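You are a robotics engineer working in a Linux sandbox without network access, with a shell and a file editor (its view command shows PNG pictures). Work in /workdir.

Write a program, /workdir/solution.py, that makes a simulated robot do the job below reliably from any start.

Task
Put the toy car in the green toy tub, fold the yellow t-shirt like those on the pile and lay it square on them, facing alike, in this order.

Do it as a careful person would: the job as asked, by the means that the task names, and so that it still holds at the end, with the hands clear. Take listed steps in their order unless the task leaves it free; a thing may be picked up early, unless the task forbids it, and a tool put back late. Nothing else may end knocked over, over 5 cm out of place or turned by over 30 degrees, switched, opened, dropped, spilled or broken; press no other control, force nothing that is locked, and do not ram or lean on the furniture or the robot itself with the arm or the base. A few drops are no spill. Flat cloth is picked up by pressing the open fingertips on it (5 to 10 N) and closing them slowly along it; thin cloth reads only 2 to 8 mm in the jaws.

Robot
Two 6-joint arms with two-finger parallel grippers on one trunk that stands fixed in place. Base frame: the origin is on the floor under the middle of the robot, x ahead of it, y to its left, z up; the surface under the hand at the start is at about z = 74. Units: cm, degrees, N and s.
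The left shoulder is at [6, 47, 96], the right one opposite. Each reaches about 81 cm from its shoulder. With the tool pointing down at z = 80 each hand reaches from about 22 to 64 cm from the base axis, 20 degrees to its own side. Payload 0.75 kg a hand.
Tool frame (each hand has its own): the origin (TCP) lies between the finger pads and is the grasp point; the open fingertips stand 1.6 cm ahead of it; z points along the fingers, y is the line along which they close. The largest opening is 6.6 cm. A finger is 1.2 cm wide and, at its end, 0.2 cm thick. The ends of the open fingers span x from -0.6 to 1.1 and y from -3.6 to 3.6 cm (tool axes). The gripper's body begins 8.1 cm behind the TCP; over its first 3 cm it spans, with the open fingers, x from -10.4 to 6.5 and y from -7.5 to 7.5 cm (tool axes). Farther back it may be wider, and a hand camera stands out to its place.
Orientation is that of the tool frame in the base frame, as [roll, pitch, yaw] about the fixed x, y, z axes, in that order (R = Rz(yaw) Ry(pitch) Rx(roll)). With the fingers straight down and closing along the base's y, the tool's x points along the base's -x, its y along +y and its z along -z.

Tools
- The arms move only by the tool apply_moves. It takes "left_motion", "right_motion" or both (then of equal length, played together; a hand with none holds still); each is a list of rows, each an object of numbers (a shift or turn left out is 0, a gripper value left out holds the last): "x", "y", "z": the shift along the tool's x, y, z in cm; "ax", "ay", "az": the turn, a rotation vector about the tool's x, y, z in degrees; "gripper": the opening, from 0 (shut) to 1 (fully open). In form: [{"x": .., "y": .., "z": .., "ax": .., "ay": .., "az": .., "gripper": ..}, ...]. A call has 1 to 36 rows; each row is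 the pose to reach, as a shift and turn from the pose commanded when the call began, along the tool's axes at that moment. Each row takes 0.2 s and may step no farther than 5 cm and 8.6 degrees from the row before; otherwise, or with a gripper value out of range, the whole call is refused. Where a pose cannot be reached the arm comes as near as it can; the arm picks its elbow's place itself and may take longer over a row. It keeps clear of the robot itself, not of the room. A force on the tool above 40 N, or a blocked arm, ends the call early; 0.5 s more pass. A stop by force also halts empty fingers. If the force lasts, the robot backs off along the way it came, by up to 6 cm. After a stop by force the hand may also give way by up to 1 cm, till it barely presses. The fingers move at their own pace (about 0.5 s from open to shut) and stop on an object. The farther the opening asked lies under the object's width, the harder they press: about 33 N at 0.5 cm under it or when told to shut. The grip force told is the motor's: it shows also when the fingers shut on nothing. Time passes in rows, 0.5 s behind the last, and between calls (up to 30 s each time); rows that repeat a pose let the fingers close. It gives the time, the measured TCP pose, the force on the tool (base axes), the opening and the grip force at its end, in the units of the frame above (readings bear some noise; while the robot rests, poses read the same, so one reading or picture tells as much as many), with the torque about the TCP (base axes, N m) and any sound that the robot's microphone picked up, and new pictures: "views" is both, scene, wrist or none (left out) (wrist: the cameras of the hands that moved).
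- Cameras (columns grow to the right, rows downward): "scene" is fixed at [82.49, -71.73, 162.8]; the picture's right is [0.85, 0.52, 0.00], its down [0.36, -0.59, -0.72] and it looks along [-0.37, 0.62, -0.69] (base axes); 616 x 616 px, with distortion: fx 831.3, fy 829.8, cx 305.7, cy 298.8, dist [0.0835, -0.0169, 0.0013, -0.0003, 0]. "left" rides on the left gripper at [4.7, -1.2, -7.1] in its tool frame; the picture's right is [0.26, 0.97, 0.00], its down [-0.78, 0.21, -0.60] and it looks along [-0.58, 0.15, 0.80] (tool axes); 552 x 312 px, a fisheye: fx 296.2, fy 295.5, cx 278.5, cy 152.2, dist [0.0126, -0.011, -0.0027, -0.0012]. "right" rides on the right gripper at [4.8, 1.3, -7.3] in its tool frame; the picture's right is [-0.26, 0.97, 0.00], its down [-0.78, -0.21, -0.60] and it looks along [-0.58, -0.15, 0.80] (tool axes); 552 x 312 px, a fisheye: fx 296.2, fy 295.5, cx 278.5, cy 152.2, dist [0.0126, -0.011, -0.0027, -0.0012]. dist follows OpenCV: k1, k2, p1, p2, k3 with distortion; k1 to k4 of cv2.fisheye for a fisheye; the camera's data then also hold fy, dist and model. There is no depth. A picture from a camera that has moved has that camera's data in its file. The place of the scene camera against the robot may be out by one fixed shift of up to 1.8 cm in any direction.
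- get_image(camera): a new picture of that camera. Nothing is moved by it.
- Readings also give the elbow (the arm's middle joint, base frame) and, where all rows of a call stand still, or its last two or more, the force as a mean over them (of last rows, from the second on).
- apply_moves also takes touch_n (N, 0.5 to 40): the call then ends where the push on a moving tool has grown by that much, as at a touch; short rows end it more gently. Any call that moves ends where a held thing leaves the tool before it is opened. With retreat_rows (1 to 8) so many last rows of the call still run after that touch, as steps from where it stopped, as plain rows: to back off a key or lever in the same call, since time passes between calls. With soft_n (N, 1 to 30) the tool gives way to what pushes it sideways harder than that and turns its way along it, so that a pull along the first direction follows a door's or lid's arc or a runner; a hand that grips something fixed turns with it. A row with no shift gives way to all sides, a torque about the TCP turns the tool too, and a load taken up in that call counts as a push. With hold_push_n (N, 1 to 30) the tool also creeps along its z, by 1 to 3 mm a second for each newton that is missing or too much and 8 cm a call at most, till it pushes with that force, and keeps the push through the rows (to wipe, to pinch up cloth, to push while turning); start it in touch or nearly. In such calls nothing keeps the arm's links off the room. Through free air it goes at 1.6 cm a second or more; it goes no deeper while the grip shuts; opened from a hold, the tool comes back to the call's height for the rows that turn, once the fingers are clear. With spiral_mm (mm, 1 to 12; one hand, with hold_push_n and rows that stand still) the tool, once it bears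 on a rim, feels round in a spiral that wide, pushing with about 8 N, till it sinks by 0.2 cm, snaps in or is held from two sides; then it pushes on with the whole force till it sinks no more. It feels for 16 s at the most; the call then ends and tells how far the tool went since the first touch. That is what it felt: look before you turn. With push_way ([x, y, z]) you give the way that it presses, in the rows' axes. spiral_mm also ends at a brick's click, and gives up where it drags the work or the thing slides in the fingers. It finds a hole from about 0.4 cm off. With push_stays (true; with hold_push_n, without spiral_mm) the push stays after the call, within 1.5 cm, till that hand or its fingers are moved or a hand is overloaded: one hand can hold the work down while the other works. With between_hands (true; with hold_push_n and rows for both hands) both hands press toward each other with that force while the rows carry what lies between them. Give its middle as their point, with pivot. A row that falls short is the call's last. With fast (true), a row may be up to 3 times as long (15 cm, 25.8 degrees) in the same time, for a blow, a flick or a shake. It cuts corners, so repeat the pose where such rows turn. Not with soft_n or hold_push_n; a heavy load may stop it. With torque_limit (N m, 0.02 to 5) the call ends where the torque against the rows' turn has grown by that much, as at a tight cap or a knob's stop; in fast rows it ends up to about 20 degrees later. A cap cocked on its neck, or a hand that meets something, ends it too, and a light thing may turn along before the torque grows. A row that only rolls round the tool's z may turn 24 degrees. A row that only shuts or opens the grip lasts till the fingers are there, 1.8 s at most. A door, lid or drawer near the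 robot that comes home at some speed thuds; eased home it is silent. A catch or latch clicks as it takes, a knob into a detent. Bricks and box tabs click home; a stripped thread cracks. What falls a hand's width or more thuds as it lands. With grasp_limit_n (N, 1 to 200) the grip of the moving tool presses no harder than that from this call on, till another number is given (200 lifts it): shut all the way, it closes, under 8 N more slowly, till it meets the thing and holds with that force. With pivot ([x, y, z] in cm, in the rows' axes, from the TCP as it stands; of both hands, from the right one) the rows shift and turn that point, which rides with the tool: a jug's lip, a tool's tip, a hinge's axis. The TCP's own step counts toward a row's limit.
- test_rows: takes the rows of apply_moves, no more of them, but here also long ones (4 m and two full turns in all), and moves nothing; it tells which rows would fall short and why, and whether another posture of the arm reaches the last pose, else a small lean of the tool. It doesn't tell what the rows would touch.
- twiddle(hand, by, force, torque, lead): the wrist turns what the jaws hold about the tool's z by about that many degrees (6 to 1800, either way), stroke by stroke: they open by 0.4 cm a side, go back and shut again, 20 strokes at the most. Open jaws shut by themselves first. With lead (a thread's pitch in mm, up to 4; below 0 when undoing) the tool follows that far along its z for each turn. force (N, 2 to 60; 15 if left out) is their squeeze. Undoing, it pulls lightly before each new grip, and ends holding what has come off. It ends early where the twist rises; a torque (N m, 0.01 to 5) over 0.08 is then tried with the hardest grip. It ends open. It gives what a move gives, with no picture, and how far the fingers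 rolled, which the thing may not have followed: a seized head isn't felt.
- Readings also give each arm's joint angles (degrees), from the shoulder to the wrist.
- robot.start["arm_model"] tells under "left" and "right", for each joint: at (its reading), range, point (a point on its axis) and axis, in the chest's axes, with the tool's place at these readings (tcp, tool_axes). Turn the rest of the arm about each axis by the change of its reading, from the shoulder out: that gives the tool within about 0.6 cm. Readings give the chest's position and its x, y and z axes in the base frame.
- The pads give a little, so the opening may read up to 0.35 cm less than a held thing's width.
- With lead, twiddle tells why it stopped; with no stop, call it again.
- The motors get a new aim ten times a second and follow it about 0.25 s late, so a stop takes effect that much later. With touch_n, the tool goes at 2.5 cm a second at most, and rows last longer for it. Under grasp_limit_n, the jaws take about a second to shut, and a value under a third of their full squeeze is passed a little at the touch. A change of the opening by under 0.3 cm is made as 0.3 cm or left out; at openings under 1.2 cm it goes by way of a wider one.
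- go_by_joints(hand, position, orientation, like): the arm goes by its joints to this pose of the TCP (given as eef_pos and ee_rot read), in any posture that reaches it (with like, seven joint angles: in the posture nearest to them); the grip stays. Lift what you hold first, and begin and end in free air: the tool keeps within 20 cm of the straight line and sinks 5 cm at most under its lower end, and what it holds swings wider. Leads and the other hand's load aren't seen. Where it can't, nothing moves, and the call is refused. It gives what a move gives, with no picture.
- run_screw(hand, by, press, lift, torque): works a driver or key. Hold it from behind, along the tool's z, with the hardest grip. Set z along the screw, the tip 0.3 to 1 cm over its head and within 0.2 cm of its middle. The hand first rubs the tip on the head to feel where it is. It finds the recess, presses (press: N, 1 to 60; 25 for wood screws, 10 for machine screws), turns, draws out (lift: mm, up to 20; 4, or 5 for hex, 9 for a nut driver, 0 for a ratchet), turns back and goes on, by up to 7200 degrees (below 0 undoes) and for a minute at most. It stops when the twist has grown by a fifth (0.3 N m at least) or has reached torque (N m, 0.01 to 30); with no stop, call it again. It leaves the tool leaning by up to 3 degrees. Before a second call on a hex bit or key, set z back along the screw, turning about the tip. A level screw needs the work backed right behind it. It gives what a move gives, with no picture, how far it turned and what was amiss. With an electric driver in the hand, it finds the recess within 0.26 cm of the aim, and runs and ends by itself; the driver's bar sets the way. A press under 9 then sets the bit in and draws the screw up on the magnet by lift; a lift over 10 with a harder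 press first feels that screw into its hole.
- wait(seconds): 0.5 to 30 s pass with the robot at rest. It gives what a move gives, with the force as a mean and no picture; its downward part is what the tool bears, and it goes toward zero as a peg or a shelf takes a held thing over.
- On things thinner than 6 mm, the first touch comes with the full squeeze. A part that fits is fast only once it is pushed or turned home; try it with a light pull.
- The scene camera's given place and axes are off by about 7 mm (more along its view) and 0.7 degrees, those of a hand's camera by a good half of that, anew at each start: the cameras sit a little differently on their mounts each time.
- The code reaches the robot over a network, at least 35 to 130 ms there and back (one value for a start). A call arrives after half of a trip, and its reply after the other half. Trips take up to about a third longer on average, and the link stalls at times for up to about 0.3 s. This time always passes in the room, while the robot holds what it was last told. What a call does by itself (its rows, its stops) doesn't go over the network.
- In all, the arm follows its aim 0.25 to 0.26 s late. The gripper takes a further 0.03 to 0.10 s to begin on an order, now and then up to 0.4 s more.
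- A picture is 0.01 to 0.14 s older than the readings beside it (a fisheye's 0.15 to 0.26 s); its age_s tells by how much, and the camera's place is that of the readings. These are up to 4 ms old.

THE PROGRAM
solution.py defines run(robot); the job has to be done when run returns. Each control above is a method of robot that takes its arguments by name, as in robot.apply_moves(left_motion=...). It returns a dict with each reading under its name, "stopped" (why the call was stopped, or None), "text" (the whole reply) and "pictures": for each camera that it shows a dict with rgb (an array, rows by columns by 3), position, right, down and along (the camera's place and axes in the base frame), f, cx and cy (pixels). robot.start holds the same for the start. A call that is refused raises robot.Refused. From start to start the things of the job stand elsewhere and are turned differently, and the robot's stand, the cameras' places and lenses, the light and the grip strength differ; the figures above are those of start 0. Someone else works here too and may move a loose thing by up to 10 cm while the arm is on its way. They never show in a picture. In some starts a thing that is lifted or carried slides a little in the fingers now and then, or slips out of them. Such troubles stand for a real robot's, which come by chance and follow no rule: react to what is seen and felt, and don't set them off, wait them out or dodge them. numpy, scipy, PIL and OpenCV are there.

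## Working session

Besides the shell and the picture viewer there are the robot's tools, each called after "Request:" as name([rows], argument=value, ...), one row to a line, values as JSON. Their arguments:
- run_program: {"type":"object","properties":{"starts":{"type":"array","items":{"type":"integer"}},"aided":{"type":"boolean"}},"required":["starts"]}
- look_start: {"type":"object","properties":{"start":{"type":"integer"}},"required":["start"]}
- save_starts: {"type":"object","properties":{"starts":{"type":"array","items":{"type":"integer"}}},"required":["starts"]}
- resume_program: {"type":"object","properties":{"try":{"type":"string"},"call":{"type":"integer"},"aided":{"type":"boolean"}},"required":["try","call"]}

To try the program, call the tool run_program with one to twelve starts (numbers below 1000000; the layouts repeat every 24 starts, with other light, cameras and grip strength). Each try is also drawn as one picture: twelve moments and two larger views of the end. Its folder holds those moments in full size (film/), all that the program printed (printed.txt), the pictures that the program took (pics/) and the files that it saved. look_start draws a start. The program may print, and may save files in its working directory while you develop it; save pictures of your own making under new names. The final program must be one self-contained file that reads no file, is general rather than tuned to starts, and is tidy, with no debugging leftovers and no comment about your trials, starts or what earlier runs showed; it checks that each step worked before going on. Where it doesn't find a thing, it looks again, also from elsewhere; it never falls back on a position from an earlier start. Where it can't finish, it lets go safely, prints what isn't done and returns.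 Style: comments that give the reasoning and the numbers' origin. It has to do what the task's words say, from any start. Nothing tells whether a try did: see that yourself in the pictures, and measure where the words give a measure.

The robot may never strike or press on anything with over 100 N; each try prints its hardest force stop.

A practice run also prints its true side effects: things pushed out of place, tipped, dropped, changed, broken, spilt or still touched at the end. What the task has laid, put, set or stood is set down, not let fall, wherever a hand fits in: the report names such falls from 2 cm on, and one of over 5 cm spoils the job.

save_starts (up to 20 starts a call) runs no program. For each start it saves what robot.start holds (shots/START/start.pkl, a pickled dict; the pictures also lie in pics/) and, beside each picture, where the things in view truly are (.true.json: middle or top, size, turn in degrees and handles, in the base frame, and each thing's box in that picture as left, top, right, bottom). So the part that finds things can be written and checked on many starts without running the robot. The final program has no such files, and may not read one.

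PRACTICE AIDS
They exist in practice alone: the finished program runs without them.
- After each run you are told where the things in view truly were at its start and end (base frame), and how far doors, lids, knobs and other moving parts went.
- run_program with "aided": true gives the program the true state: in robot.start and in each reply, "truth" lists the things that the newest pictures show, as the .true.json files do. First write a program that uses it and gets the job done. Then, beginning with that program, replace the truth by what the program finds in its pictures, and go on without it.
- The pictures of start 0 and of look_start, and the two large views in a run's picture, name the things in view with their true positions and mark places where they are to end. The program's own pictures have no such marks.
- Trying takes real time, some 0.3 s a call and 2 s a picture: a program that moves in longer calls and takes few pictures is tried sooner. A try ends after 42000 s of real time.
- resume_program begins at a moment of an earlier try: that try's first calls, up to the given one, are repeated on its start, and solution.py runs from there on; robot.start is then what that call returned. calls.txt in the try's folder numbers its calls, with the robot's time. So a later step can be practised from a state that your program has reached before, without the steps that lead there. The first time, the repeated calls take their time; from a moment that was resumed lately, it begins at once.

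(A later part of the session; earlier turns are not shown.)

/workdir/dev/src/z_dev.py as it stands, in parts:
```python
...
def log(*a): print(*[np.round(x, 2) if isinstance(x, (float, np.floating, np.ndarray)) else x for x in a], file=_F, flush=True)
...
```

```bash
cd /workdir && for d in runs/059_start* runs/058_start* runs/056_start*; do s=${d##*start}; echo "L$((s%24)) $s $(grep ^DRAG $d/log.txt | cut -d' ' -f3,5 | tr '\n' '|') A $(grep ^ALONG $d/log.txt | cut -d' ' -f2,3 | tr '\n' '|') P $(grep ^PINCH $d/log.txt | cut -d' ' -f2 | tr '\n' ' ') $(grep ^TRACK $d/log.txt | tail -1)"; done | sort -V; awk '/^DRAG/{n++} n>=1' runs/059_start173/log.txt | head -70 | cut -c1-170
```

```text
L0 96 -1.66 15.47| A 0.8 55.69|0.8 65.44| P 0.32 0.32 0.3 0.34 0.48 0.8  TRACK [ 27.87 -26.92] 2.71 0.77
L0 144 -1.07 16.05| A 0.8 54.54|0.8 65.03| P 0.33 0.33 0.31 0.33 0.68 0.44 0.88  TRACK [ 27.44 -26.27] 2.47 0.8
L0 168 -1.39 15.58| A 0.8 55.64|0.8 65.6| P 0.32 0.32 0.32 0.32 0.52 0.64  TRACK [ 27.72 -26.99] 5.21 0.89
L1 97 7.74 16.33|-0.47 8.31| A 0.8 60.0|0.8 67.38| P 0.34 0.35 0.33 0.34 0.62 0.65  TRACK [ 31.16 -29.71] 2.12 0.86
L1 145 9.23 17.13|-1.87 7.85| A 0.8 59.79|0.8 66.18| P 0.32 0.35 0.28 0.32 0.45 0.63  TRACK [ 30.46 -30.06] -0.78 0.85
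L2 170 -7.19 15.36| A 0.8 51.69|0.8 60.98| P 0.29 0.31 0.34 0.34 0.48 0.6  TRACK [ 24.18 -29.13] 7.65 0.85
L3 99 -7.45 16.23| A 0.8 50.61|0.8 61.26| P 0.32 0.32 0.29 0.58 0.61 0.68  TRACK [ 21.68 -28.48] 7.82 0.85
L3 147 -6.2 17.08| A 0.8 49.59|0.8 61.31| P 0.34 0.38 0.34 0.34 0.23 0.3 0.65  TRACK [ 21.23 -26.76] 5.89 0.8
L4 172 1.85 13.69| A 0.8 55.55|0.8 67.79| P 0.32 0.32 0.32 0.3 0.4 0.62  TRACK [ 26.63 -23.35] 4.62 0.86
L5 173 8.05 17.46|0.48 9.87| A 0.8 59.83|0.8 67.36| P 0.33 0.33 0.33 0.55 0.55 0.7  TRACK [ 31.18 -29.48] -0.31 0.85
L6 102  A  P  
L6 150 1.51 18.65| A 0.8 60.86|0.8 66.04| P 0.34 0.32 0.32 0.32 0.63 0.67  TRACK [ 32.36 -32.19] 5.8 0.86
L7 103 9.46 13.31|-1.37 3.58| A 0.8 60.78|0.8 66.3| P 0.29 0.34 0.29 0.31 0.67 0.58  TRACK [ 32.35 -31.97] 3.14 0.96
L7 175 7.92 12.44|-0.95 4.63| A 0.8 59.66|0.8 66.56| P 0.32 0.34 0.32 0.32 0.51 0.54  TRACK [ 32.96 -31.9 ] 4.96 0.87
L8 176 -6.42 12.91| A 0.8 50.31|0.8 61.83| P 0.27 0.31 0.31 0.35 0.55 0.66  TRACK [ 23.11 -26.39] 4.04 0.85
L9 153 -5.4 8.9| A 0.8 51.4|0.8 61.66| P 0.31 0.35 0.31 0.35 0.51 0.7  TRACK [ 24.93 -27.92] 4.86 0.83
L10 106 7.65 15.92|-0.73 8.69| A 0.8 62.23|0.8 67.16| P 0.29 0.32 0.32 0.32 0.55 0.7  TRACK [ 34.7  -33.48] -0.67 0.77
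L11 107 -13.54 16.98| A 0.8 50.15|0.8 57.4| P 0.31 0.31 0.31 0.34 0.61 0.54  TRACK [ 22.19 -32.47] 2.73 0.83
L11 179 -14.67 16.69| A 0.8 48.42|0.8 56.21| P 0.34 0.39 0.34 0.39 0.55 0.73  TRACK [ 21.63 -33.64] 4.03 0.9
L12 108 3.59 9.96|-0.59 6.4| A 0.8 52.68|0.8 67.02| P 0.31 0.31 0.31 0.31 0.68 0.65  TRACK [ 23.55 -20.35] 3.62 0.81
L12 156 2.12 8.88| A 0.8 52.01|0.8 67.51| P 0.31 0.31 0.31 0.31 0.51 0.82  TRACK [ 21.67 -18.13] 6.02 0.84
L12 180 3.66 10.31|-0.67 6.27| A 0.8 52.45|0.8 66.9| P 0.31 0.39 0.3 0.33 0.55 0.61  TRACK [ 23.29 -20.5 ] 4.29 0.84
L13 181 -6.17 14.37| A 0.8 49.82|0.8 62.19| P 0.32 0.35 0.32 0.35 0.61 0.64  TRACK [ 23.14 -26.5 ] 4.3 0.82
L14 182 3.54 11.9|-0.15 9.13| A 0.8 59.25|0.8 67.14| P 0.31 0.35 0.31 0.31 0.51 0.7  TRACK [ 32.7  -31.31] 3.99 0.77
L15 111 2.17 14.62| A 0.8 55.87|0.8 68.72| P 0.32 0.36 0.32 0.36 0.5 0.61  TRACK [ 26.68 -22.65] 3.96 0.86
L16 184 -12.06 8.92| A 0.8 50.39|0.8 58.09| P 0.33 0.36 0.33 0.39 0.42 0.66  TRACK [ 22.96 -32.38] 6.01 0.85
L17 161 -0.82 14.12| A 0.8 58.29|0.8 64.76| P 0.32 0.36 0.29 0.36 0.5 0.76  TRACK [ 28.89 -29.75] 6.6 0.86
L18 114 2.83 14.67|-0.57 11.55| A 0.8 56.55|0.8 67.64| P 0.31 0.33 0.29 0.31 0.51 0.66  TRACK [ 27.8  -25.18] 2.77 0.86
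L18 162 1.89 14.29| A 0.8 55.1|0.8 68.32| P 0.29 0.32 0.29 0.32 0.63 0.53  TRACK [ 27.05 -23.57] 4.0 0.86
L19 115 1.85 17.26| A 0.8 57.16|0.8 68.38| P 0.3 0.32 0.3 0.32 0.38 0.89  TRACK [ 29.88 -25.93] 2.92 0.77
L19 163 0.68 16.3| A 0.8 56.61|0.8 67.29| P 0.3 0.33 0.3 0.33 0.41 0.74  TRACK [ 27.7  -25.62] 2.68 0.85
L20 164 9.77 9.43|-0.82 0.34| A 0.8 61.53|0.8 65.81| P 0.31 0.31 0.31 0.32 0.48 0.64  TRACK [ 32.71 -32.23] 5.68 0.8
L21 165 3.27 14.71|-0.76 11.44| A 0.8 51.24|0.8 66.99| P 0.34 0.34 0.31 0.34 0.53 0.62  TRACK [ 22.26 -19.63] 2.91 0.83
L22 118 -1.81 20.17| A 0.8 56.28|0.8 65.73| P 0.29 0.36 0.32 0.32 0.58 0.65  TRACK [ 27.38 -27.18] 3.34 0.85
L22 190 -3.31 19.33| A 0.8 55.16|0.8 64.56| P 0.33 0.37 0.31 0.31 0.51 0.7  TRACK [ 26.66 -28.32] 3.96 0.85
L23 167 -9.06 14.68| A 0.8 50.0|0.8 58.62| P 0.32 0.35 0.29 0.54 0.54 0.61  TRACK [ 21.64 -30.55] 11.46 0.87
DRAG needed 8.05 room 17.46
65 set_on<slide r 117.9 [ 55.2 -28.2  78.5] err [0.1 0.4 0.6] F [1.5, 1.3, 2.8] op 6.59 0.1  
66 set_on<slide r 119.1 [ 55.2 -28.1  74.8] err [0.2 0.4 0.6] F [-0.6, 0.3, 2.7] op 6.59 0.1  
67 set_on<slide r 121.6 [ 55.  -28.5  74.8] err [ 0.3  0.7 -0.5] F [-1.2, -0.5, 7.3] op 6.59 0.0  
68 slide<draw_near r 124.0 [ 54.9 -36.7  73.5] err [0.5 1.9 0.8] F [8.2, 5.2, 9.3] op 6.59 0.1  
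short [-0.15 -1.11 -0.44]
69 slide<draw_near r 125.2 [ 54.8 -37.8  73.5] err [0.5 1.9 0.8] F [7.4, 5.2, 8.9] op 6.59 0.1  
70 slide<draw_near r 127.0 [ 55.3 -36.   80.8] err [-0.5  0.1 -1.5] F [1.0, -1.6, -5.4] op 6.59 0.0  
71 look<look_at r 131.0 [ 37.8 -23.2 111. ] err [ 0.1 -0.2 -0.7] F [-0.2, -0.5, -3.0] op 6.59 0.0  
TRACK [ 32.46 -31.48] 5.53 0.8
DRAG needed 0.48 room 9.87
73 look<look_at r 132.0 [ 37.8 -26.2 111. ] err [ 0.1  0.1 -0.1] F [10.0, 6.3, 6.1] op 6.59 0.0  
TRACK [ 32.41 -31.53] 5.31 0.65
PROFILE 1 [nan, 16.4, 16.7, 16.8, nan, 17.2, 17.3, nan, nan, 21.2]
75 set_on<pinch r 134.9 [ 37.2 -17.3  78.3] err [0.4 0.5 1.2] F [0.4, -0.2, 3.2] op 4.51 0.0  
76 set_on<pinch r 136.0 [ 37.1 -17.3  74.6] err [0.4 0.5 1.1] F [1.4, 0.2, 3.0] op 4.51 0.2  
77 set_on<pinch r 138.6 [ 36.7 -17.7  74.6] err [ 0.4  0.6 -0.5] F [-1.8, -1.5, 9.5] op 4.51 0.4  
78 pinch<turn_corner r 141.5 [ 36.7 -17.7  73.4] err [0.4 0.7 0.8] F [2.9, 1.3, 9.7] op 0.33 22.8  
79 lift<pinch r 142.7 [ 36.8 -17.8  75.6] err [ 0.   0.2 -0.6] F [7.0, 4.1, -5.3] op 0.33 22.9  
PINCH 0.33 22.9
80 lead<turn_corner r 145.7 [ 36.2 -26.4  76.3] err [-0.1  0.7  0.4] F [-4.9, 1.4, 4.3] op 0.33 22.6  
81 let_go<turn_corner r 147.0 [ 36.2 -26.4  76.3] err [-0.1  0.8  0.4] F [-3.3, 0.8, 4.0] op 3.03 0.0  
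82 let_go<turn_corner r 148.4 [ 36.7 -29.8  82.2] err [ 0.   0.7 -0.3] F [5.8, 1.2, -6.1] op 3.03 0.0  
83 look<look_at r 151.6 [ 37.8 -26.3 111. ] err [-0.   0.  -0.1] F [-7.9, -7.1, -7.0] op 6.59 0.0  
TRACK [ 32.7  -29.87] 2.52 0.87
PROFILE 1 [7.9, 8.0, 9.0, 10.4, 12.0, 13.0, nan, nan, 20.1, 15.9]
85 look<look_at r 153.9 [ 49.7 -17.3  97.3] err [-0.   0.2  0. ] F [-10.8, -7.5, -2.9] op 6.59 0.1  
TRACK [ 32.08 -30.17] 3.13 0.87
SLEEVE [25.81 20.39] 14.66
ALONG 0.8 67.36
87 set_on<pinch r 156.3 [60.2 -7.1 78.2] err [0.  0.8 0.6] F [1.7, 1.4, 3.5] op 3.51 0.1  
88 set_on<pinch r 157.5 [60.2 -7.1 74.5] err [-0.1  0.7  0.7] F [1.0, 1.3, 2.9] op 3.51 0.1  
89 set_on<pinch r 160.0 [60.2 -7.8 74.5] err [0.  1.3 0.1] F [-5.7, -3.8, 8.7] op 3.51 0.1  
90 pinch<turn_sleeve r 166.6 [60.2 -7.8 73.8] err [0.2 1.2 0.8] F [-8.4, -5.3, 9.4] op 0.55 3.9  
91 lift<pinch r 167.8 [60.3 -7.9 76.1] err [-0.4  0.7 -1.5] F [9.5, 7.2, -2.7] op 0.55 3.2  
92 lift<pinch r 168.5 [60.3 -7.9 76.1] err [-0.4  0.7 -1.5] F [12.1, 7.9, -3.2] op 0.55 2.9  
93 lift<pinch r 174.2 [60.3 -7.9 76.1] err [-0.4  0.6 -1.5] F [9.4, 6.1, 0.0] op 0.55 2.9  
94 lift<pinch r 175.0 [60.3 -7.9 76.1] err [-0.4  0.6 -1.4] F [9.7, 5.5, -2.9] op 0.55 3.3  
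95 lift<pinch r 180.8 [60.3 -7.9 76.1] err [-0.4  0.6 -1.4] F [13.4, 7.7, -0.3] op 0.55 2.5  
PINCH 0.55 2.5
96 lead<turn_sleeve r 186.1 [ 66.5 -31.8  76.6] err [-0.4  1.8 -1.2] F [8.4, 1.3, -0.9] op 0.33 26.2  
97 let_go<turn_sleeve r 187.5 [ 66.5 -31.8  76.6] err [-0.4  1.8 -1.2] F [9.1, 2.0, -3.1] op 3.03 0.0  
98 let_go<turn_sleeve r 189.0 [ 64.9 -34.8  82.5] err [-0.4  0.7 -2.2] F [11.3, -0.2, -7.1] op 3.03 0.1  
99 look<look_at r 192.4 [ 37.6 -25.1 111. ] err [ 0.   0.1 -0.9] F [-7.7, -5.0, -5.1] op 6.59 0.1  
TRACK [ 31.18 -29.48] -0.31 0.85
PROFILE 1 [7.6, 7.9, 8.5, 8.7, 8.7, 8.3, 7.4, 7.9, 8.9, 10.0]
101 look<look_at r 193.4 [ 35.  -24.7 111. ] err [ 0.3  0.3 -0.9] F [10.4, 5.9, 4.7] op 6.59 0.1  
STRIP [ 32.87 -28.91] -0.38 neck 41.74 width [14.5, 14.8, 15.4, 15.9, 16.0, 15.5, 14.9, 16.1, 17.2, 18.0]
103 set_on<pinch r 197.6 [ 34.6 -28.7  78.4] err [0.3 0.6 0.8] F [1.1, 0.8, 4.7] op 5.4 0.1  
104 set_on<pinch r 198.8 [ 34.5 -28.7  74.7] err [0.4 0.7 0.8] F [0.5, 2.3, 2.7] op 5.4 0.0  
105 set_on<pinch r 201.3 [ 34.1 -29.3  74.8] err [ 0.3  0.7 -0.5] F [0.7, 1.9, 4.4] op 5.4 0.3  
106 pinch<fold_hem r 203.7 [ 34.1 -29.3  73.5] err [0.4 0.6 0.8] F [-2.1, -1.4, 9.2] op 0.59 26.5  
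107 lift<pinch r 204.8 [ 34.2 -29.4  75.8] err [ 0.2  0.5 -0. ] F [3.9, 4.1, -5.5] op 0.55 25.7  
PINCH 0.55 25.7
ARCH [(-5, 0, 0), (43, 0, 0), (54, 0, 0), (42, 0, 0), (28, 0, 0), (16, 0, 0), (6, 0, 0), (-2, 0, 0), (-10, 0, 0)]
108 lead<turn_hem r 212.7 [ 62.7 -29.3  81.5] err [-0.2  0.5  0.1] F [-16.9, -5.9, 0.8] op 0.48 26.0  
109 lead<turn_hem r 214.2 [ 65.2 -29.2  76.9] err [0.  0.8 0.5] F [1.3, 1.4, 2.7] op 0.48 26.3  
110 turn_hem<fold_hem r 215.4 [ 66.4 -29.2  76.9] err [-0.2  0.5 -0.4] F [11.2, 3.8, -0.8] op 3.0 0.1  
SWEEP [True, True, True, True] 17
111 turn_hem<fold_hem r 218.2 [ 72.1 -29.   82.1] err [-0.3  0.3 -1.8] F [18.6, 7.2, -4.4] op 3.0 0.1  
112 look<look_at r 222.3 [ 36.7 -24.1 111. ] err [ 0.5 -0.2 -0.4] F [0.9, -0.3, -4.7] op 6.59 0.1  
STRIP [ 52.1  -29.69] 3.88 neck 21.16 width [16.4, 16.3, 16.6, 17.4, 18.0, 15.1, nan, nan, nan, nan]
116 look<locate r 226.2 [ 43.7 -56.7 109.8] err [-0.1 -0.1 -0.1] F [-10.8, 3.0, -6.9] op 6.59 0.1  
PILE [ 50.44 -63.27] 18.79 0 [0.62 0.16]
118 look<measure_packet r 229.0 [ 46.4 -26.1 104.3] err [-0.2  0.   0.5] F [-10.4, -7.1, -4.9] op 6.59 0.1  
PACKET [ 62.7  -28.82] 4.38 size 22.32 17.85
share outside blue 0.0
SWING 0 0.0
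LINE [22.85  4.67] -14.41
121 set_on<slide r 231.9 [ 58.2 -29.3  79.4] err [0.4 0.7 0.6] F [1.0, 0.2, 3.1] op 6.59 0.0  
```

```bash
cd /workdir && python3 - <<'E'
import cv2,glob,numpy as np
rows=[]
for s in (173,172,168,182):
    fs=sorted(glob.glob(f'runs/059_start{s}/top_*_side-1.png')+glob.glob(f'runs/059_start{s}/top_*_side1.png'))
    ims=[cv2.imread(f) for f in fs][:6]
    while len(ims)<6: ims.append(ims[0]*0)
    r=np.hstack(ims); cv2.putText(r,str(s),(3,20),0,.7,(255,255,255),2); rows.append(r)
im=np.vstack(rows); cv2.imwrite('dev/s.jpg',cv2.resize(im,None,fx=.9,fy=.9,interpolation=cv2.INTER_AREA),[1,90])
E
```

```text
(no output)
```

View /workdir/dev/s.jpg

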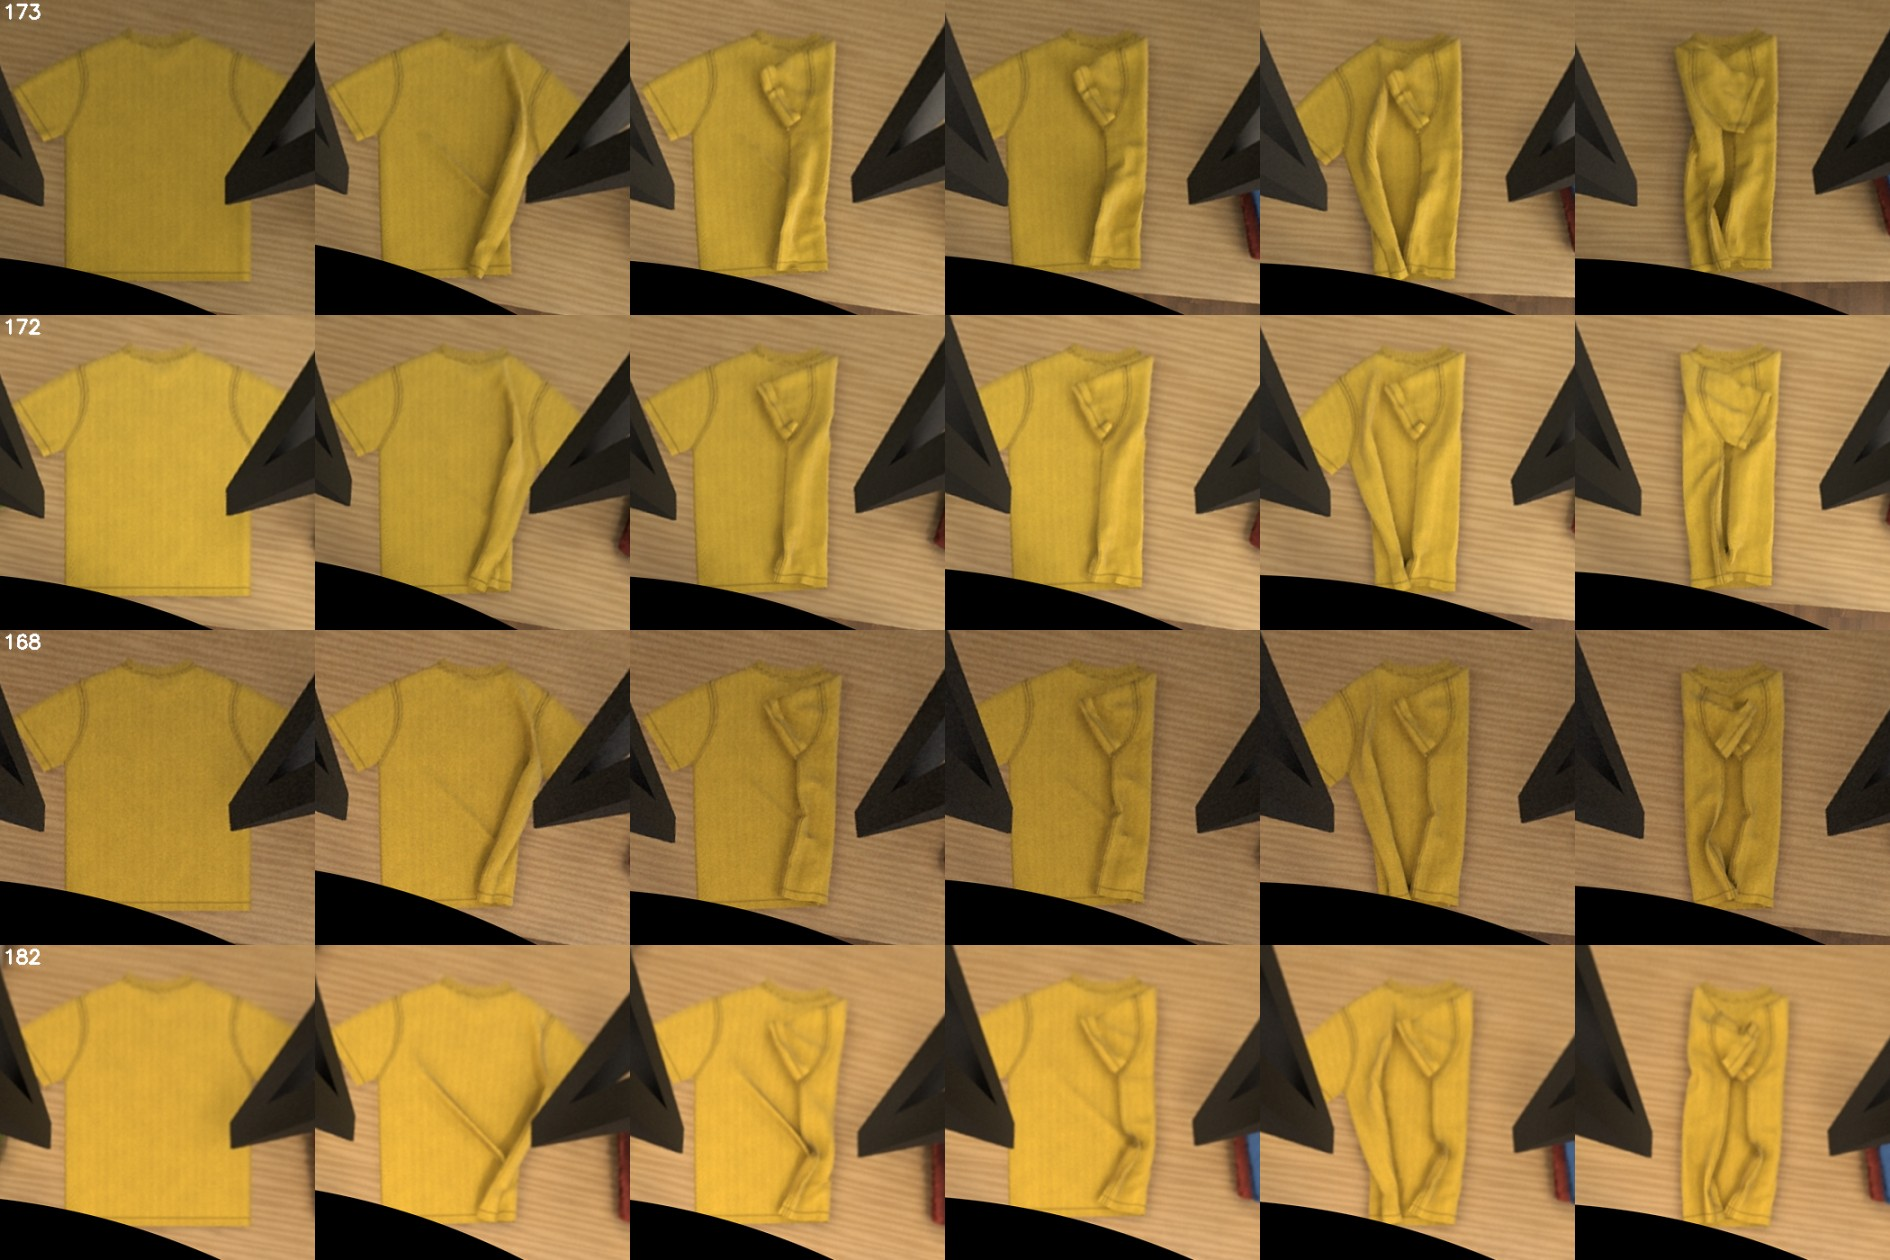

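```bash
cd /workdir && python3 - <<'E'
import cv2,glob,numpy as np,ast,re
rows=[]
for run in ('056','058','059'):
  for k in (1,2):
    ims=[]
    for s in sorted(int(d.split('start')[1]) for d in glob.glob(f'runs/{run}_start*')):
        fs=sorted(glob.glob(f'runs/{run}_start{s}/top_*_side-1.png'))
        if len(fs)<3: ims.append(np.zeros((210,160,3),np.uint8)); continue
        P=ast.literal_eval([l for l in open(f'runs/{run}_start{s}/log.txt') if l.startswith('PARAMS')][0][7:])
        x=cv2.imread(fs[k])[20:335,50:290].astype(float); x=np.clip((x/np.percentile(x[...,2],95))**1.8*225,0,255).astype(np.uint8); x=cv2.resize(x,(160,210),interpolation=cv2.INTER_AREA)
        if k==1: cv2.putText(x,'%d L%d %s'%(s,s%24,P.get(('cd',-1),'')),(3,14),0,.5,(255,255,255),1)
        ims.append(x)
    rows.append(np.hstack(ims))
cv2.imwrite('dev/s.jpg',np.vstack(rows),[1,92])
E
for s in 168 170 172 173 175 176 182 184; do echo == $s; grep -m1 -B0 ^TRACK runs/059_start$s/log.txt;  awk '/^PROFILE/{n++} n==1' runs/059_start$s/log.txt | grep -E "set_on|pinch|lead" | tail -4 | cut -c1-140; grep ^TRACK runs/059_start$s/log.txt | sed -n 2p; done
```

```text
== 168
TRACK [ 29.9  -26.34] 6.91 0.69
49 set_on<pinch r 75.7 [ 35.7 -39.9  75. ] err [ 0.8  0.4 -0.7] F [1.1, 1.3, 6.2] op 4.48 0.0  
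50 pinch<turn_corner r 79.1 [ 35.7 -39.9  73.5] err [0.9 0.4 0.8] F [2.9, 1.4, 10.9] op 0.32 33.3  
51 lift<pinch r 80.2 [ 35.7 -39.8  75.7] err [0.5 0.2 0.1] F [5.8, 2.0, -5.5] op 0.32 32.4  
52 lead<turn_corner r 83.2 [ 33.6 -31.4  76.6] err [ 1.  -0.3  0.5] F [-4.0, -6.0, 3.5] op 0.28 33.1  
TRACK [ 29.04 -29.14] 9.41 0.76
== 170
TRACK [ 26.25 -28.44] 8.87 0.71
45 set_on<pinch r 72.1 [ 32.7 -41.6  74.7] err [ 0.6  0.5 -0.5] F [3.2, 1.3, 3.8] op 4.49 0.0  
46 pinch<turn_corner r 78.7 [ 32.7 -41.6  73.4] err [0.7 0.4 0.8] F [0.0, 0.5, 9.0] op 0.6 5.9  
47 lift<pinch r 80.4 [ 32.7 -41.6  75.7] err [0.2 0.4 0.3] F [4.3, 2.1, -5.9] op 0.29 33.0  
48 lead<turn_corner r 83.6 [ 31.3 -33.1  77.6] err [ 0.4 -0.1  0.6] F [-3.1, -7.1, 3.5] op 0.29 32.7  
TRACK [ 25.46 -30.69] 10.67 0.66
== 172
TRACK [ 30.06 -22.16] 7.07 0.74
46 lift<pinch r 84.3 [ 35.9 -35.3  75.8] err [-0.   0.4 -0.2] F [4.9, 2.1, -5.7] op 0.36 11.6  
47 lift<pinch r 85.5 [ 35.9 -35.3  75.8] err [ 0.   0.4 -0.1] F [6.7, 3.6, -5.5] op 0.58 1.5  
48 lift<pinch r 86.7 [ 35.9 -35.3  75.8] err [ 0.1  0.4 -0.1] F [7.0, 2.6, -5.2] op 0.32 32.6  
49 lead<turn_corner r 89.6 [ 34.9 -26.3  77.5] err [ 0.2 -0.1  0.4] F [-5.2, -8.4, 5.1] op 0.32 33.1  
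TRACK [ 29.07 -25.38] 10.13 0.77
== 173
TRACK [ 34.96 -21.54] 7.16 0.73
43 set_on<pinch r 70.5 [ 41.5 -34.9  74.7] err [ 0.1  0.6 -0.5] F [0.9, 1.1, 7.0] op 4.51 0.2  
44 pinch<turn_corner r 73.0 [ 41.5 -34.9  73.3] err [0.2 0.5 0.8] F [-0.7, -0.9, 9.2] op 0.33 25.5  
45 lift<pinch r 74.2 [ 41.5 -35.   75.6] err [-0.3  0.4 -0.3] F [7.3, 2.2, -5.6] op 0.33 26.5  
46 lead<turn_corner r 77.1 [ 39.8 -25.3  77. ] err [ 0.  -0.2  0.3] F [-5.5, -8.3, 4.0] op 0.33 25.5  
TRACK [ 33.91 -25.09] 10.53 0.74
== 175
TRACK [ 34.93 -21.93] 6.42 0.69
43 set_on<pinch r 66.8 [ 41.5 -35.4  74.9] err [ 0.3  0.8 -0.7] F [1.2, 1.0, 7.4] op 4.49 0.0  
44 pinch<turn_corner r 73.4 [ 41.5 -35.4  73.4] err [0.4 0.7 0.8] F [-1.0, -0.4, 9.4] op 0.7 5.5  
45 lift<pinch r 75.0 [ 41.4 -35.3  75.7] err [-0.2  0.5 -0.4] F [4.6, 1.0, -6.2] op 0.32 33.2  
46 lead<turn_corner r 78.0 [ 38.6 -26.7  76.4] err [0.1 0.2 0.3] F [-7.0, -9.0, 5.1] op 0.32 33.5  
TRACK [ 34.27 -25.73] 10.4 0.71
== 176
TRACK [ 24.98 -26.75] 7.28 0.72
42 set_on<pinch r 66.5 [ 31.1 -39.9  74.5] err [ 0.5  0.3 -0.3] F [0.0, -1.0, 7.5] op 4.49 0.1  
43 pinch<turn_corner r 73.1 [ 31.1 -39.9  73.4] err [0.5 0.3 0.8] F [-2.3, -0.2, 9.7] op 0.66 4.3  
44 lift<pinch r 74.8 [ 31.1 -39.9  75.7] err [0.1 0.1 0.4] F [3.5, 0.8, -5.8] op 0.27 32.1  
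45 lead<turn_corner r 77.8 [ 30.  -30.9  76.9] err [ 0.4 -0.1  0.4] F [-2.1, -7.5, 4.4] op 0.27 32.4  
TRACK [ 24.1  -28.76] 8.77 0.82
== 182
TRACK [ 34.81 -27.04] 6.06 0.7
46 lift<pinch r 84.8 [ 41.  -40.1  75.8] err [ 0.   0.3 -0.3] F [6.9, 1.1, -4.9] op 0.35 9.1  
47 lift<pinch r 86.0 [ 41.  -40.1  75.8] err [ 0.   0.3 -0.2] F [6.4, 1.7, -5.1] op 0.59 1.4  
48 lift<pinch r 87.0 [ 41.  -40.1  75.8] err [ 0.   0.2 -0.2] F [5.0, 0.2, -4.5] op 0.31 32.4  
49 lead<turn_corner r 90.0 [ 38.8 -32.   76.7] err [ 0.1 -0.2  0.3] F [-6.1, -6.2, 4.2] op 0.31 33.3  
TRACK [ 34.04 -29.85] 8.74 0.67
== 184
TRACK [ 25.   -31.44] 7.33 0.68
67 set_on<pinch r 113.6 [ 31.1 -44.6  74.6] err [ 0.7  0.2 -0.5] F [0.6, 0.9, 7.3] op 4.5 0.0  
68 pinch<turn_corner r 116.4 [ 31.1 -44.6  73.4] err [0.7 0.2 0.8] F [-1.8, 0.8, 12.3] op 0.36 16.5  
69 lift<pinch r 117.7 [ 31.1 -44.7  75.6] err [0.4 0.2 0.2] F [6.0, 1.8, -4.7] op 0.33 17.0  
70 lead<turn_corner r 120.7 [ 29.2 -35.2  76.2] err [ 0.5 -0.4  0.4] F [-2.7, -5.4, 3.3] op 0.33 16.6  
TRACK [ 24.04 -34.38] 9.92 0.77
```

View /workdir/dev/s.jpg

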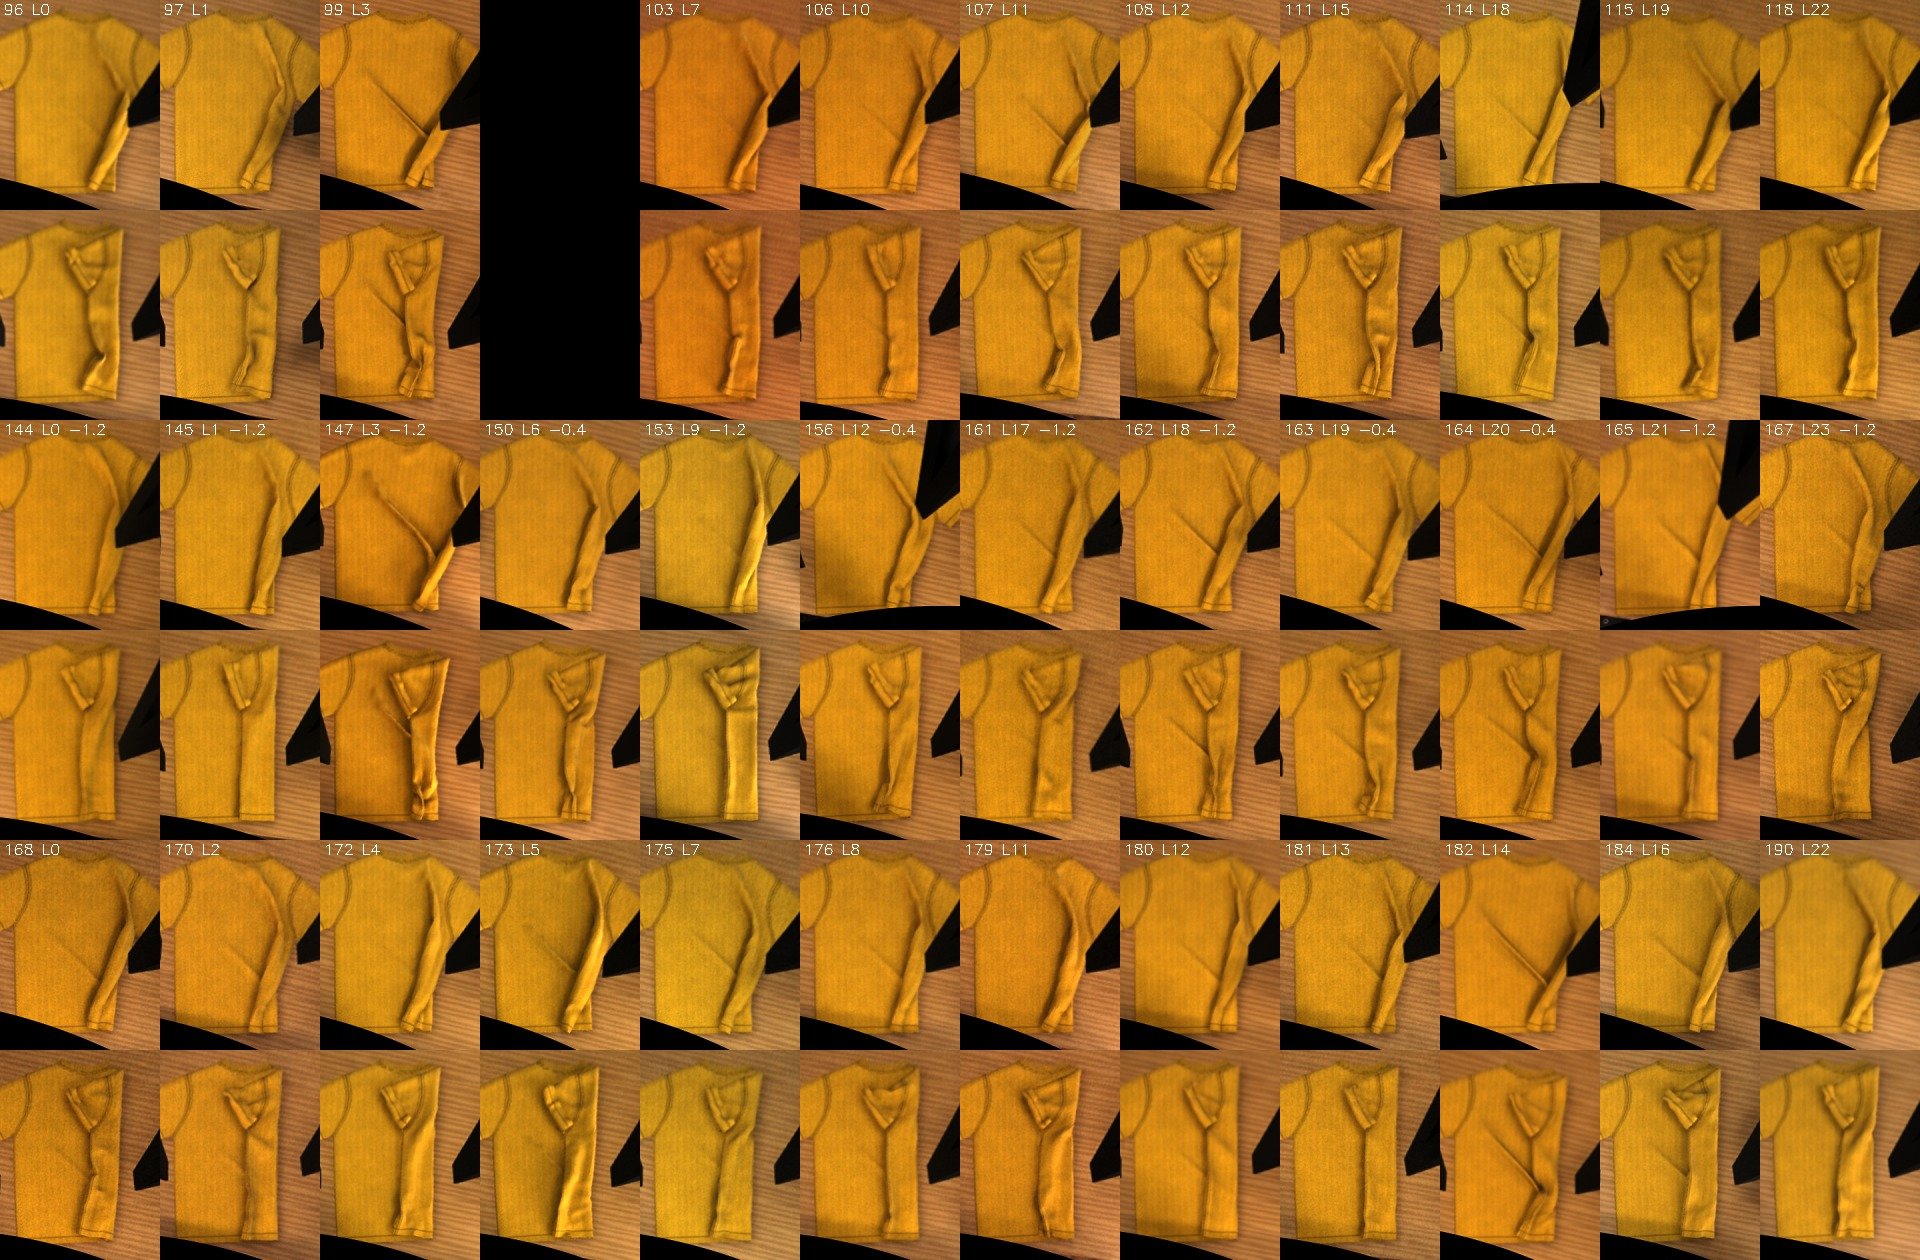

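```bash
cd /workdir
cp -r dev/src dev/src_059 2>/dev/null; grep -n "def page_turn" -A34 dev/src/e_shirt.py | cut -c1-150; for d in runs/059_start* runs/058_start* runs/056_start*; do s=${d##*start}; echo "L$((s%24)) $s $(grep ^TWIST $d/log.txt | tail -1 | sed 's/roll.*//;s/swing.*//' | cut -c1-90) | $(grep -m1 ^RESULT $d/log.txt | cut -c7-30) $(grep '^END off' $d/log.txt | tail -1)"; done | sort -V
```

```text
432:    def page_turn(self, start):
433-        """Turn the packet, taken up at `start`, over onto the pile. Returns whether it got there."""
434-        arm, pile = self.arm, self.pile
435-        swing, offset = wrap(self.shirt.yaw - pile.yaw), self.shirt.local(start)[1]
436-        a, b = self.swung(swing).local(start)
437-        # A lean that the reach asked for is kept, or the packet would be twisted in its plane.
438-        lean = min(self.LEAN, self.lean_of(arm.goal(), self.shirt))
439-
440-        def pose(share, across, height, roll):
441-            """`share` tells how much of the packet's swing and shift along the pile is left."""
442-            frame = self.swung(swing * share)
443-            tip = frame.at(0.3 + (a - 0.3) * share, across, TABLE + height)
444-            # Fingers that can't roll so far out press the cloth down on the pile, so they stay higher.
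445-            lost = abs(roll - rolled(arm.stance(tip, frame.yaw, roll, lean, 8)))
446-            return arm.stance(tip + 1.3 * lost / self.ROLL * UP, frame.yaw, roll, lean, 8)
447-
448-        # Going 2.2 too far and back unrolls the edge, but only fingers that lie flat push it back.
449-        flat = np.clip((rolled(pose(0, -offset - 0.7, 8.5, self.ROLL)) - 25) / 20, 0, 1)
450-        far = -offset - 0.2 - 0.85 * flat
451-        # The arch stays lower than the packet is wide: hanging free, its flaps would fall open.
452-        way = [pose(1, b, 4.5, -40), pose(2 / 3, b - 4, 8.5, 10), pose(1 / 3, b - 12, 10.5, self.ROLL)]
453-        way += [pose(0, across, height, self.ROLL)
454-                for across, height in ((6, 12.5), (-1, 12), (far, 8.8), (far + 2.2 * flat, 7.5))]
455-        log('ROLLS', [round(np.degrees(np.arcsin(w[1][2, 1]))) for w in way], 'lean', lean, 'offset', offset)  #DEV
456-        log('TWIST', round(pile.yaw), [round(np.degrees(np.arctan2(w[1][:, 2] @ pile.ahead, -w[1][:, 0] @ pile.ahead))) for w in [arm.goal()] + wa
457-        arrived = self.lead(way, step=1.5) or pile.local(arm.pose()[0])[1] < 0
458-        log('END off', pile.local(arm.pose()[0]), arm.pose()[0][2] - TABLE, arm.opening())  #DEV
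459-        # The lower finger stays where it is as the jaws open, lest it drag the lower half out.
460-        tip, axes = arm.goal()
461-        tip = tip + 1.6 * np.sign(axes[2, 1]) * axes[:, 1]
462-        arm.move((tip, axes), opening=4.0, step=1.2, rest=2)
463-        arm.move(*[arm.raised((tip - out * pile.left, axes), tip[2] + up) for out, up in ((3, 0.5), (4, 6))],
464-                 step=1.5)
465-        return arrived
466-
L0 96 TWIST -22 [26, 20, 20, 20, 20, 20, 20, 20] yaw [-2, 0, 0, 0, 0, 0, 0, 0]  |  [-0.01  1.07] -4.0 size END off [ 0.28 -4.91] 7.49 0.66
L0 144 TWIST -23 [22, 20, 20, 20, 20, 20, 20, 20] yaw [-1, 0, 0, 0, 0, 0, 0, 0]  |  [-0.12  0.54] 0.0 size  END off [ 0.46 -3.48] 6.66 0.77
L0 168 TWIST -18 [17, 17, 16, 16, 16, 16, 16, 16] yaw [-1, -1, -1, 0, 0, 0, 0, 0]  |  [-0.82  0.64] 4.5 size  END off [ 0.03 -5.54] 7.75 0.52
L1 97 TWIST 11 [0, 0, 0, 0, 0, 3, 4, 5] yaw [0, 0, 0, 0, 0, -4, -3, -5]  |  [0.04 1.98] -3.5 size 2 END off [ 0.47 -4.53] 7.62 0.61
L1 145 TWIST 11 [0, 0, 0, 0, 0, 4, 5, 4] yaw [0, 0, 0, 0, 0, -6, -4, -3]  |  [ 0.68 -0.08] -3.5 size END off [ 0.71 -5.55] 8.04 0.63
L2 170 TWIST -6 [0, 0, 0, 0, 0, 0, 0, 0] yaw [0, 0, 0, 0, 0, 0, 0, 0]  |  [0.41 0.38] 1.0 size 21 END off [ 0.65 -4.8 ] 6.72 0.6
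L3 99 TWIST 22 [1, 1, 1, 1, 1, 1, 4, 5] yaw [1, 0, 0, 0, 0, 0, -2, -4]  |  [0.49 1.84] 3.5 size 21 END off [ 0.78 -4.56] 7.82 0.58
L3 147 TWIST 22 [2, 2, 2, 2, 2, 2, 4, 5] yaw [0, 0, 0, 0, 0, 0, -1, -2]  |  [ 0.43 -0.09] 5.5 size  END off [ 0.36 -5.62] 8.06 0.65
L4 172 TWIST -5 [12, 11, 10, 9, 10, 10, 10, 10] yaw [-1, -2, -1, 0, 0, 0, 0, 0]  |  [-0.04  0.15] 3.5 size  END off [ 0.14 -4.74] 7.34 0.52
L5 173 TWIST 19 [0, 0, 0, 0, 0, 4, 4, 4] yaw [0, 0, 0, 0, 0, -4, -2, -2]  |  [0.99 1.04] -1.5 size 2 END off [ 0.64 -4.79] 8.02 0.7
L6 102  |  
L6 150 TWIST 10 [-1, -1, -1, -1, 2, 3, 5, 5] yaw [1, 0, 0, 0, -4, -2, -1, -1]  |  [-0.22  0.38] -0.5 size END off [-0.15 -5.29] 8.19 0.59
L7 103 TWIST 6 [10, 10, 10, 10, 10, 10, 14, 14] yaw [0, 0, 0, 0, 0, 0, -4, -4]  |  [0.24 0.65] -0.5 size 2 END off [ 0.52 -4.71] 7.65 0.58
L7 175 TWIST 5 [14, 14, 14, 14, 14, 14, 18, 16] yaw [0, 0, 0, 0, 0, 0, -4, -3]  |  [-0.52  0.27] -4.5 size END off [-0.18 -4.93] 7.1 0.53
L8 176 TWIST 1 [0, 0, 0, 0, 0, 0, 0, 0] yaw [0, 0, 0, 0, 0, 0, 0, 0]  |  [-0.16  0.88] 1.5 size  END off [-0.01 -4.07] 7.26 0.66
L9 153 TWIST -14 [8, 8, 8, 8, 8, 8, 8, 8] yaw [-1, 0, 0, 0, 0, 0, 0, 0]  |  [ 0.04 -1.23] 0.5 size  END off [ 0.31 -4.99] 8.04 0.66
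L10 106 TWIST -6 [0, 0, 0, 0, 0, 0, 1, 0] yaw [-1, 0, 0, 0, 0, 0, -1, 0]  |  [-0.07 -0.08] 1.5 size  END off [ 0.18 -4.54] 6.42 0.67
L11 107 TWIST 31 [-1, -1, -1, -1, 1, 1, 2, 2] yaw [1, 0, 0, 0, -2, -1, -1, -1]  |  [0.87 1.57] -1.5 size 2 END off [ 1.05 -4.39] 9.08 0.48
L11 179 TWIST 28 [-1, -1, 0, 0, 2, 2, 3, 3] yaw [1, 1, 1, 0, -1, -1, 0, 0]  |  [ 0.37 -0.16] 0.0 size  END off [ 0.72 -5.82] 8.84 0.7
L12 108 TWIST -25 [39, 22, 20, 20, 20, 20, 20, 20] yaw [-8, 2, 0, 0, 0, 0, 0, 0]  |  [-0.64  1.05] 9.5 size  END off [ 0.68 -4.67] 7.35 0.61
L12 156 TWIST -25 [37, 20, 20, 20, 20, 20, 20, 20] yaw [-7, 0, 0, 0, 0, 0, 0, 0]  |  [-0.64  0.85] 8.5 size  END off [ 0.54 -3.96] 7.69 0.78
L12 180 TWIST -20 [25, 22, 10, 8, 12, 12, 12, 12] yaw [-9, -12, -10, -3, 0, 0, 0, 0]  |  [0.34 0.65] 3.0 size 22 END off [ 0.65 -4.96] 7.62 0.53
L13 181 TWIST 15 [0, 0, 0, 0, 0, 0, 2, 0] yaw [0, 0, 0, 0, 0, 0, -2, 0]  |  [-0.29  0.16] -1.5 size END off [ 0.42 -4.85] 7.72 0.61
L14 182 TWIST 13 [-1, 0, 0, 0, 0, 4, 4, 5] yaw [0, 0, 0, 0, 0, -5, -2, -4]  |  [0.86 0.11] -5.0 size 2 END off [ 0.42 -5.85] 7.98 0.66
L15 111 TWIST 5 [1, 1, 1, 1, 1, 1, 1, 1] yaw [-1, 0, 0, 0, 0, 0, 0, 0]  |  [-0.1   1.18] 3.0 size  END off [ 0.13 -4.8 ] 6.77 0.58
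L16 184 TWIST -4 [2, 1, 0, -1, 0, 0, 0, 0] yaw [-1, -2, -1, 0, 0, 0, 0, 0]  |  [0.3  0.46] 2.5 size 21 END off [ 0.09 -4.89] 6.73 0.63
L17 161 TWIST 9 [0, 0, 0, 0, 0, 4, 6, 4] yaw [0, 0, 0, 0, 0, -4, -3, -3]  |  [0.18 0.31] 2.0 size 21 END off [ 0.11 -4.42] 7.73 0.72
L18 114 TWIST 17 [-1, -1, -1, -1, -1, -1, 0, -1] yaw [0, 0, 0, 0, 0, 0, -1, 0]  |  [0.27 0.51] 1.5 size 22 END off [ 0.44 -4.66] 7.14 0.64
L18 162 TWIST 18 [0, 0, 0, 0, 0, 0, 1, 0] yaw [0, 0, 0, 0, 0, 0, -1, 0]  |  [-0.06  1.22] 4.0 size  END off [ 0.22 -4.92] 6.79 0.48
L19 115 TWIST -15 [2, 2, 2, 2, 2, 2, 2, 2] yaw [-1, 0, 0, 0, 0, 0, 0, 0]  |  [0.05 0.24] -2.0 size 2 END off [-0.02 -4.96] 6.94 0.85
L19 163 TWIST -16 [2, 2, 2, 2, 2, 2, 2, 2] yaw [-1, 0, 0, 0, 0, 0, 0, 0]  |  [0.64 0.71] -3.0 size 2 END off [ 0.18 -4.19] 7.21 0.7
L20 164 TWIST 4 [0, 0, 0, 0, 0, 0, 0, 0] yaw [1, 0, 0, 0, 0, 0, 0, 0]  |  [0.06 0.75] 2.0 size 21 END off [ 0.24 -4.03] 6.88 0.62
L21 165 TWIST 22 [-1, -1, -1, -1, -1, -1, -1, -1] yaw [0, 0, 0, 0, 0, 0, 0, 0]  |  [0.37 0.94] 4.0 size 21 END off [ 0.25 -4.99] 6.73 0.6
L22 118 TWIST 17 [0, 0, 0, 0, 2, 4, 4, 4] yaw [0, 0, 0, 0, -3, -2, -1, -1]  |  [0.67 1.89] 2.5 size 21 END off [ 1.22 -4.38] 8.53 0.65
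L22 190 TWIST 14 [1, 1, 0, 0, 1, 4, 5, 5] yaw [-1, -1, -1, 0, -1, -2, -2, -2]  |  [ 0.64 -0.22] -0.5 size END off [ 0.71 -5.73] 8.27 0.55
L23 167 TWIST -24 [10, 10, 10, 10, 10, 10, 10, 10] yaw [-1, 0, 0, 0, 0, 0, 0, 0]  |  [0.04 0.69] 0.0 size 22 END off [-0.06 -4.81] 7.48 0.45
```

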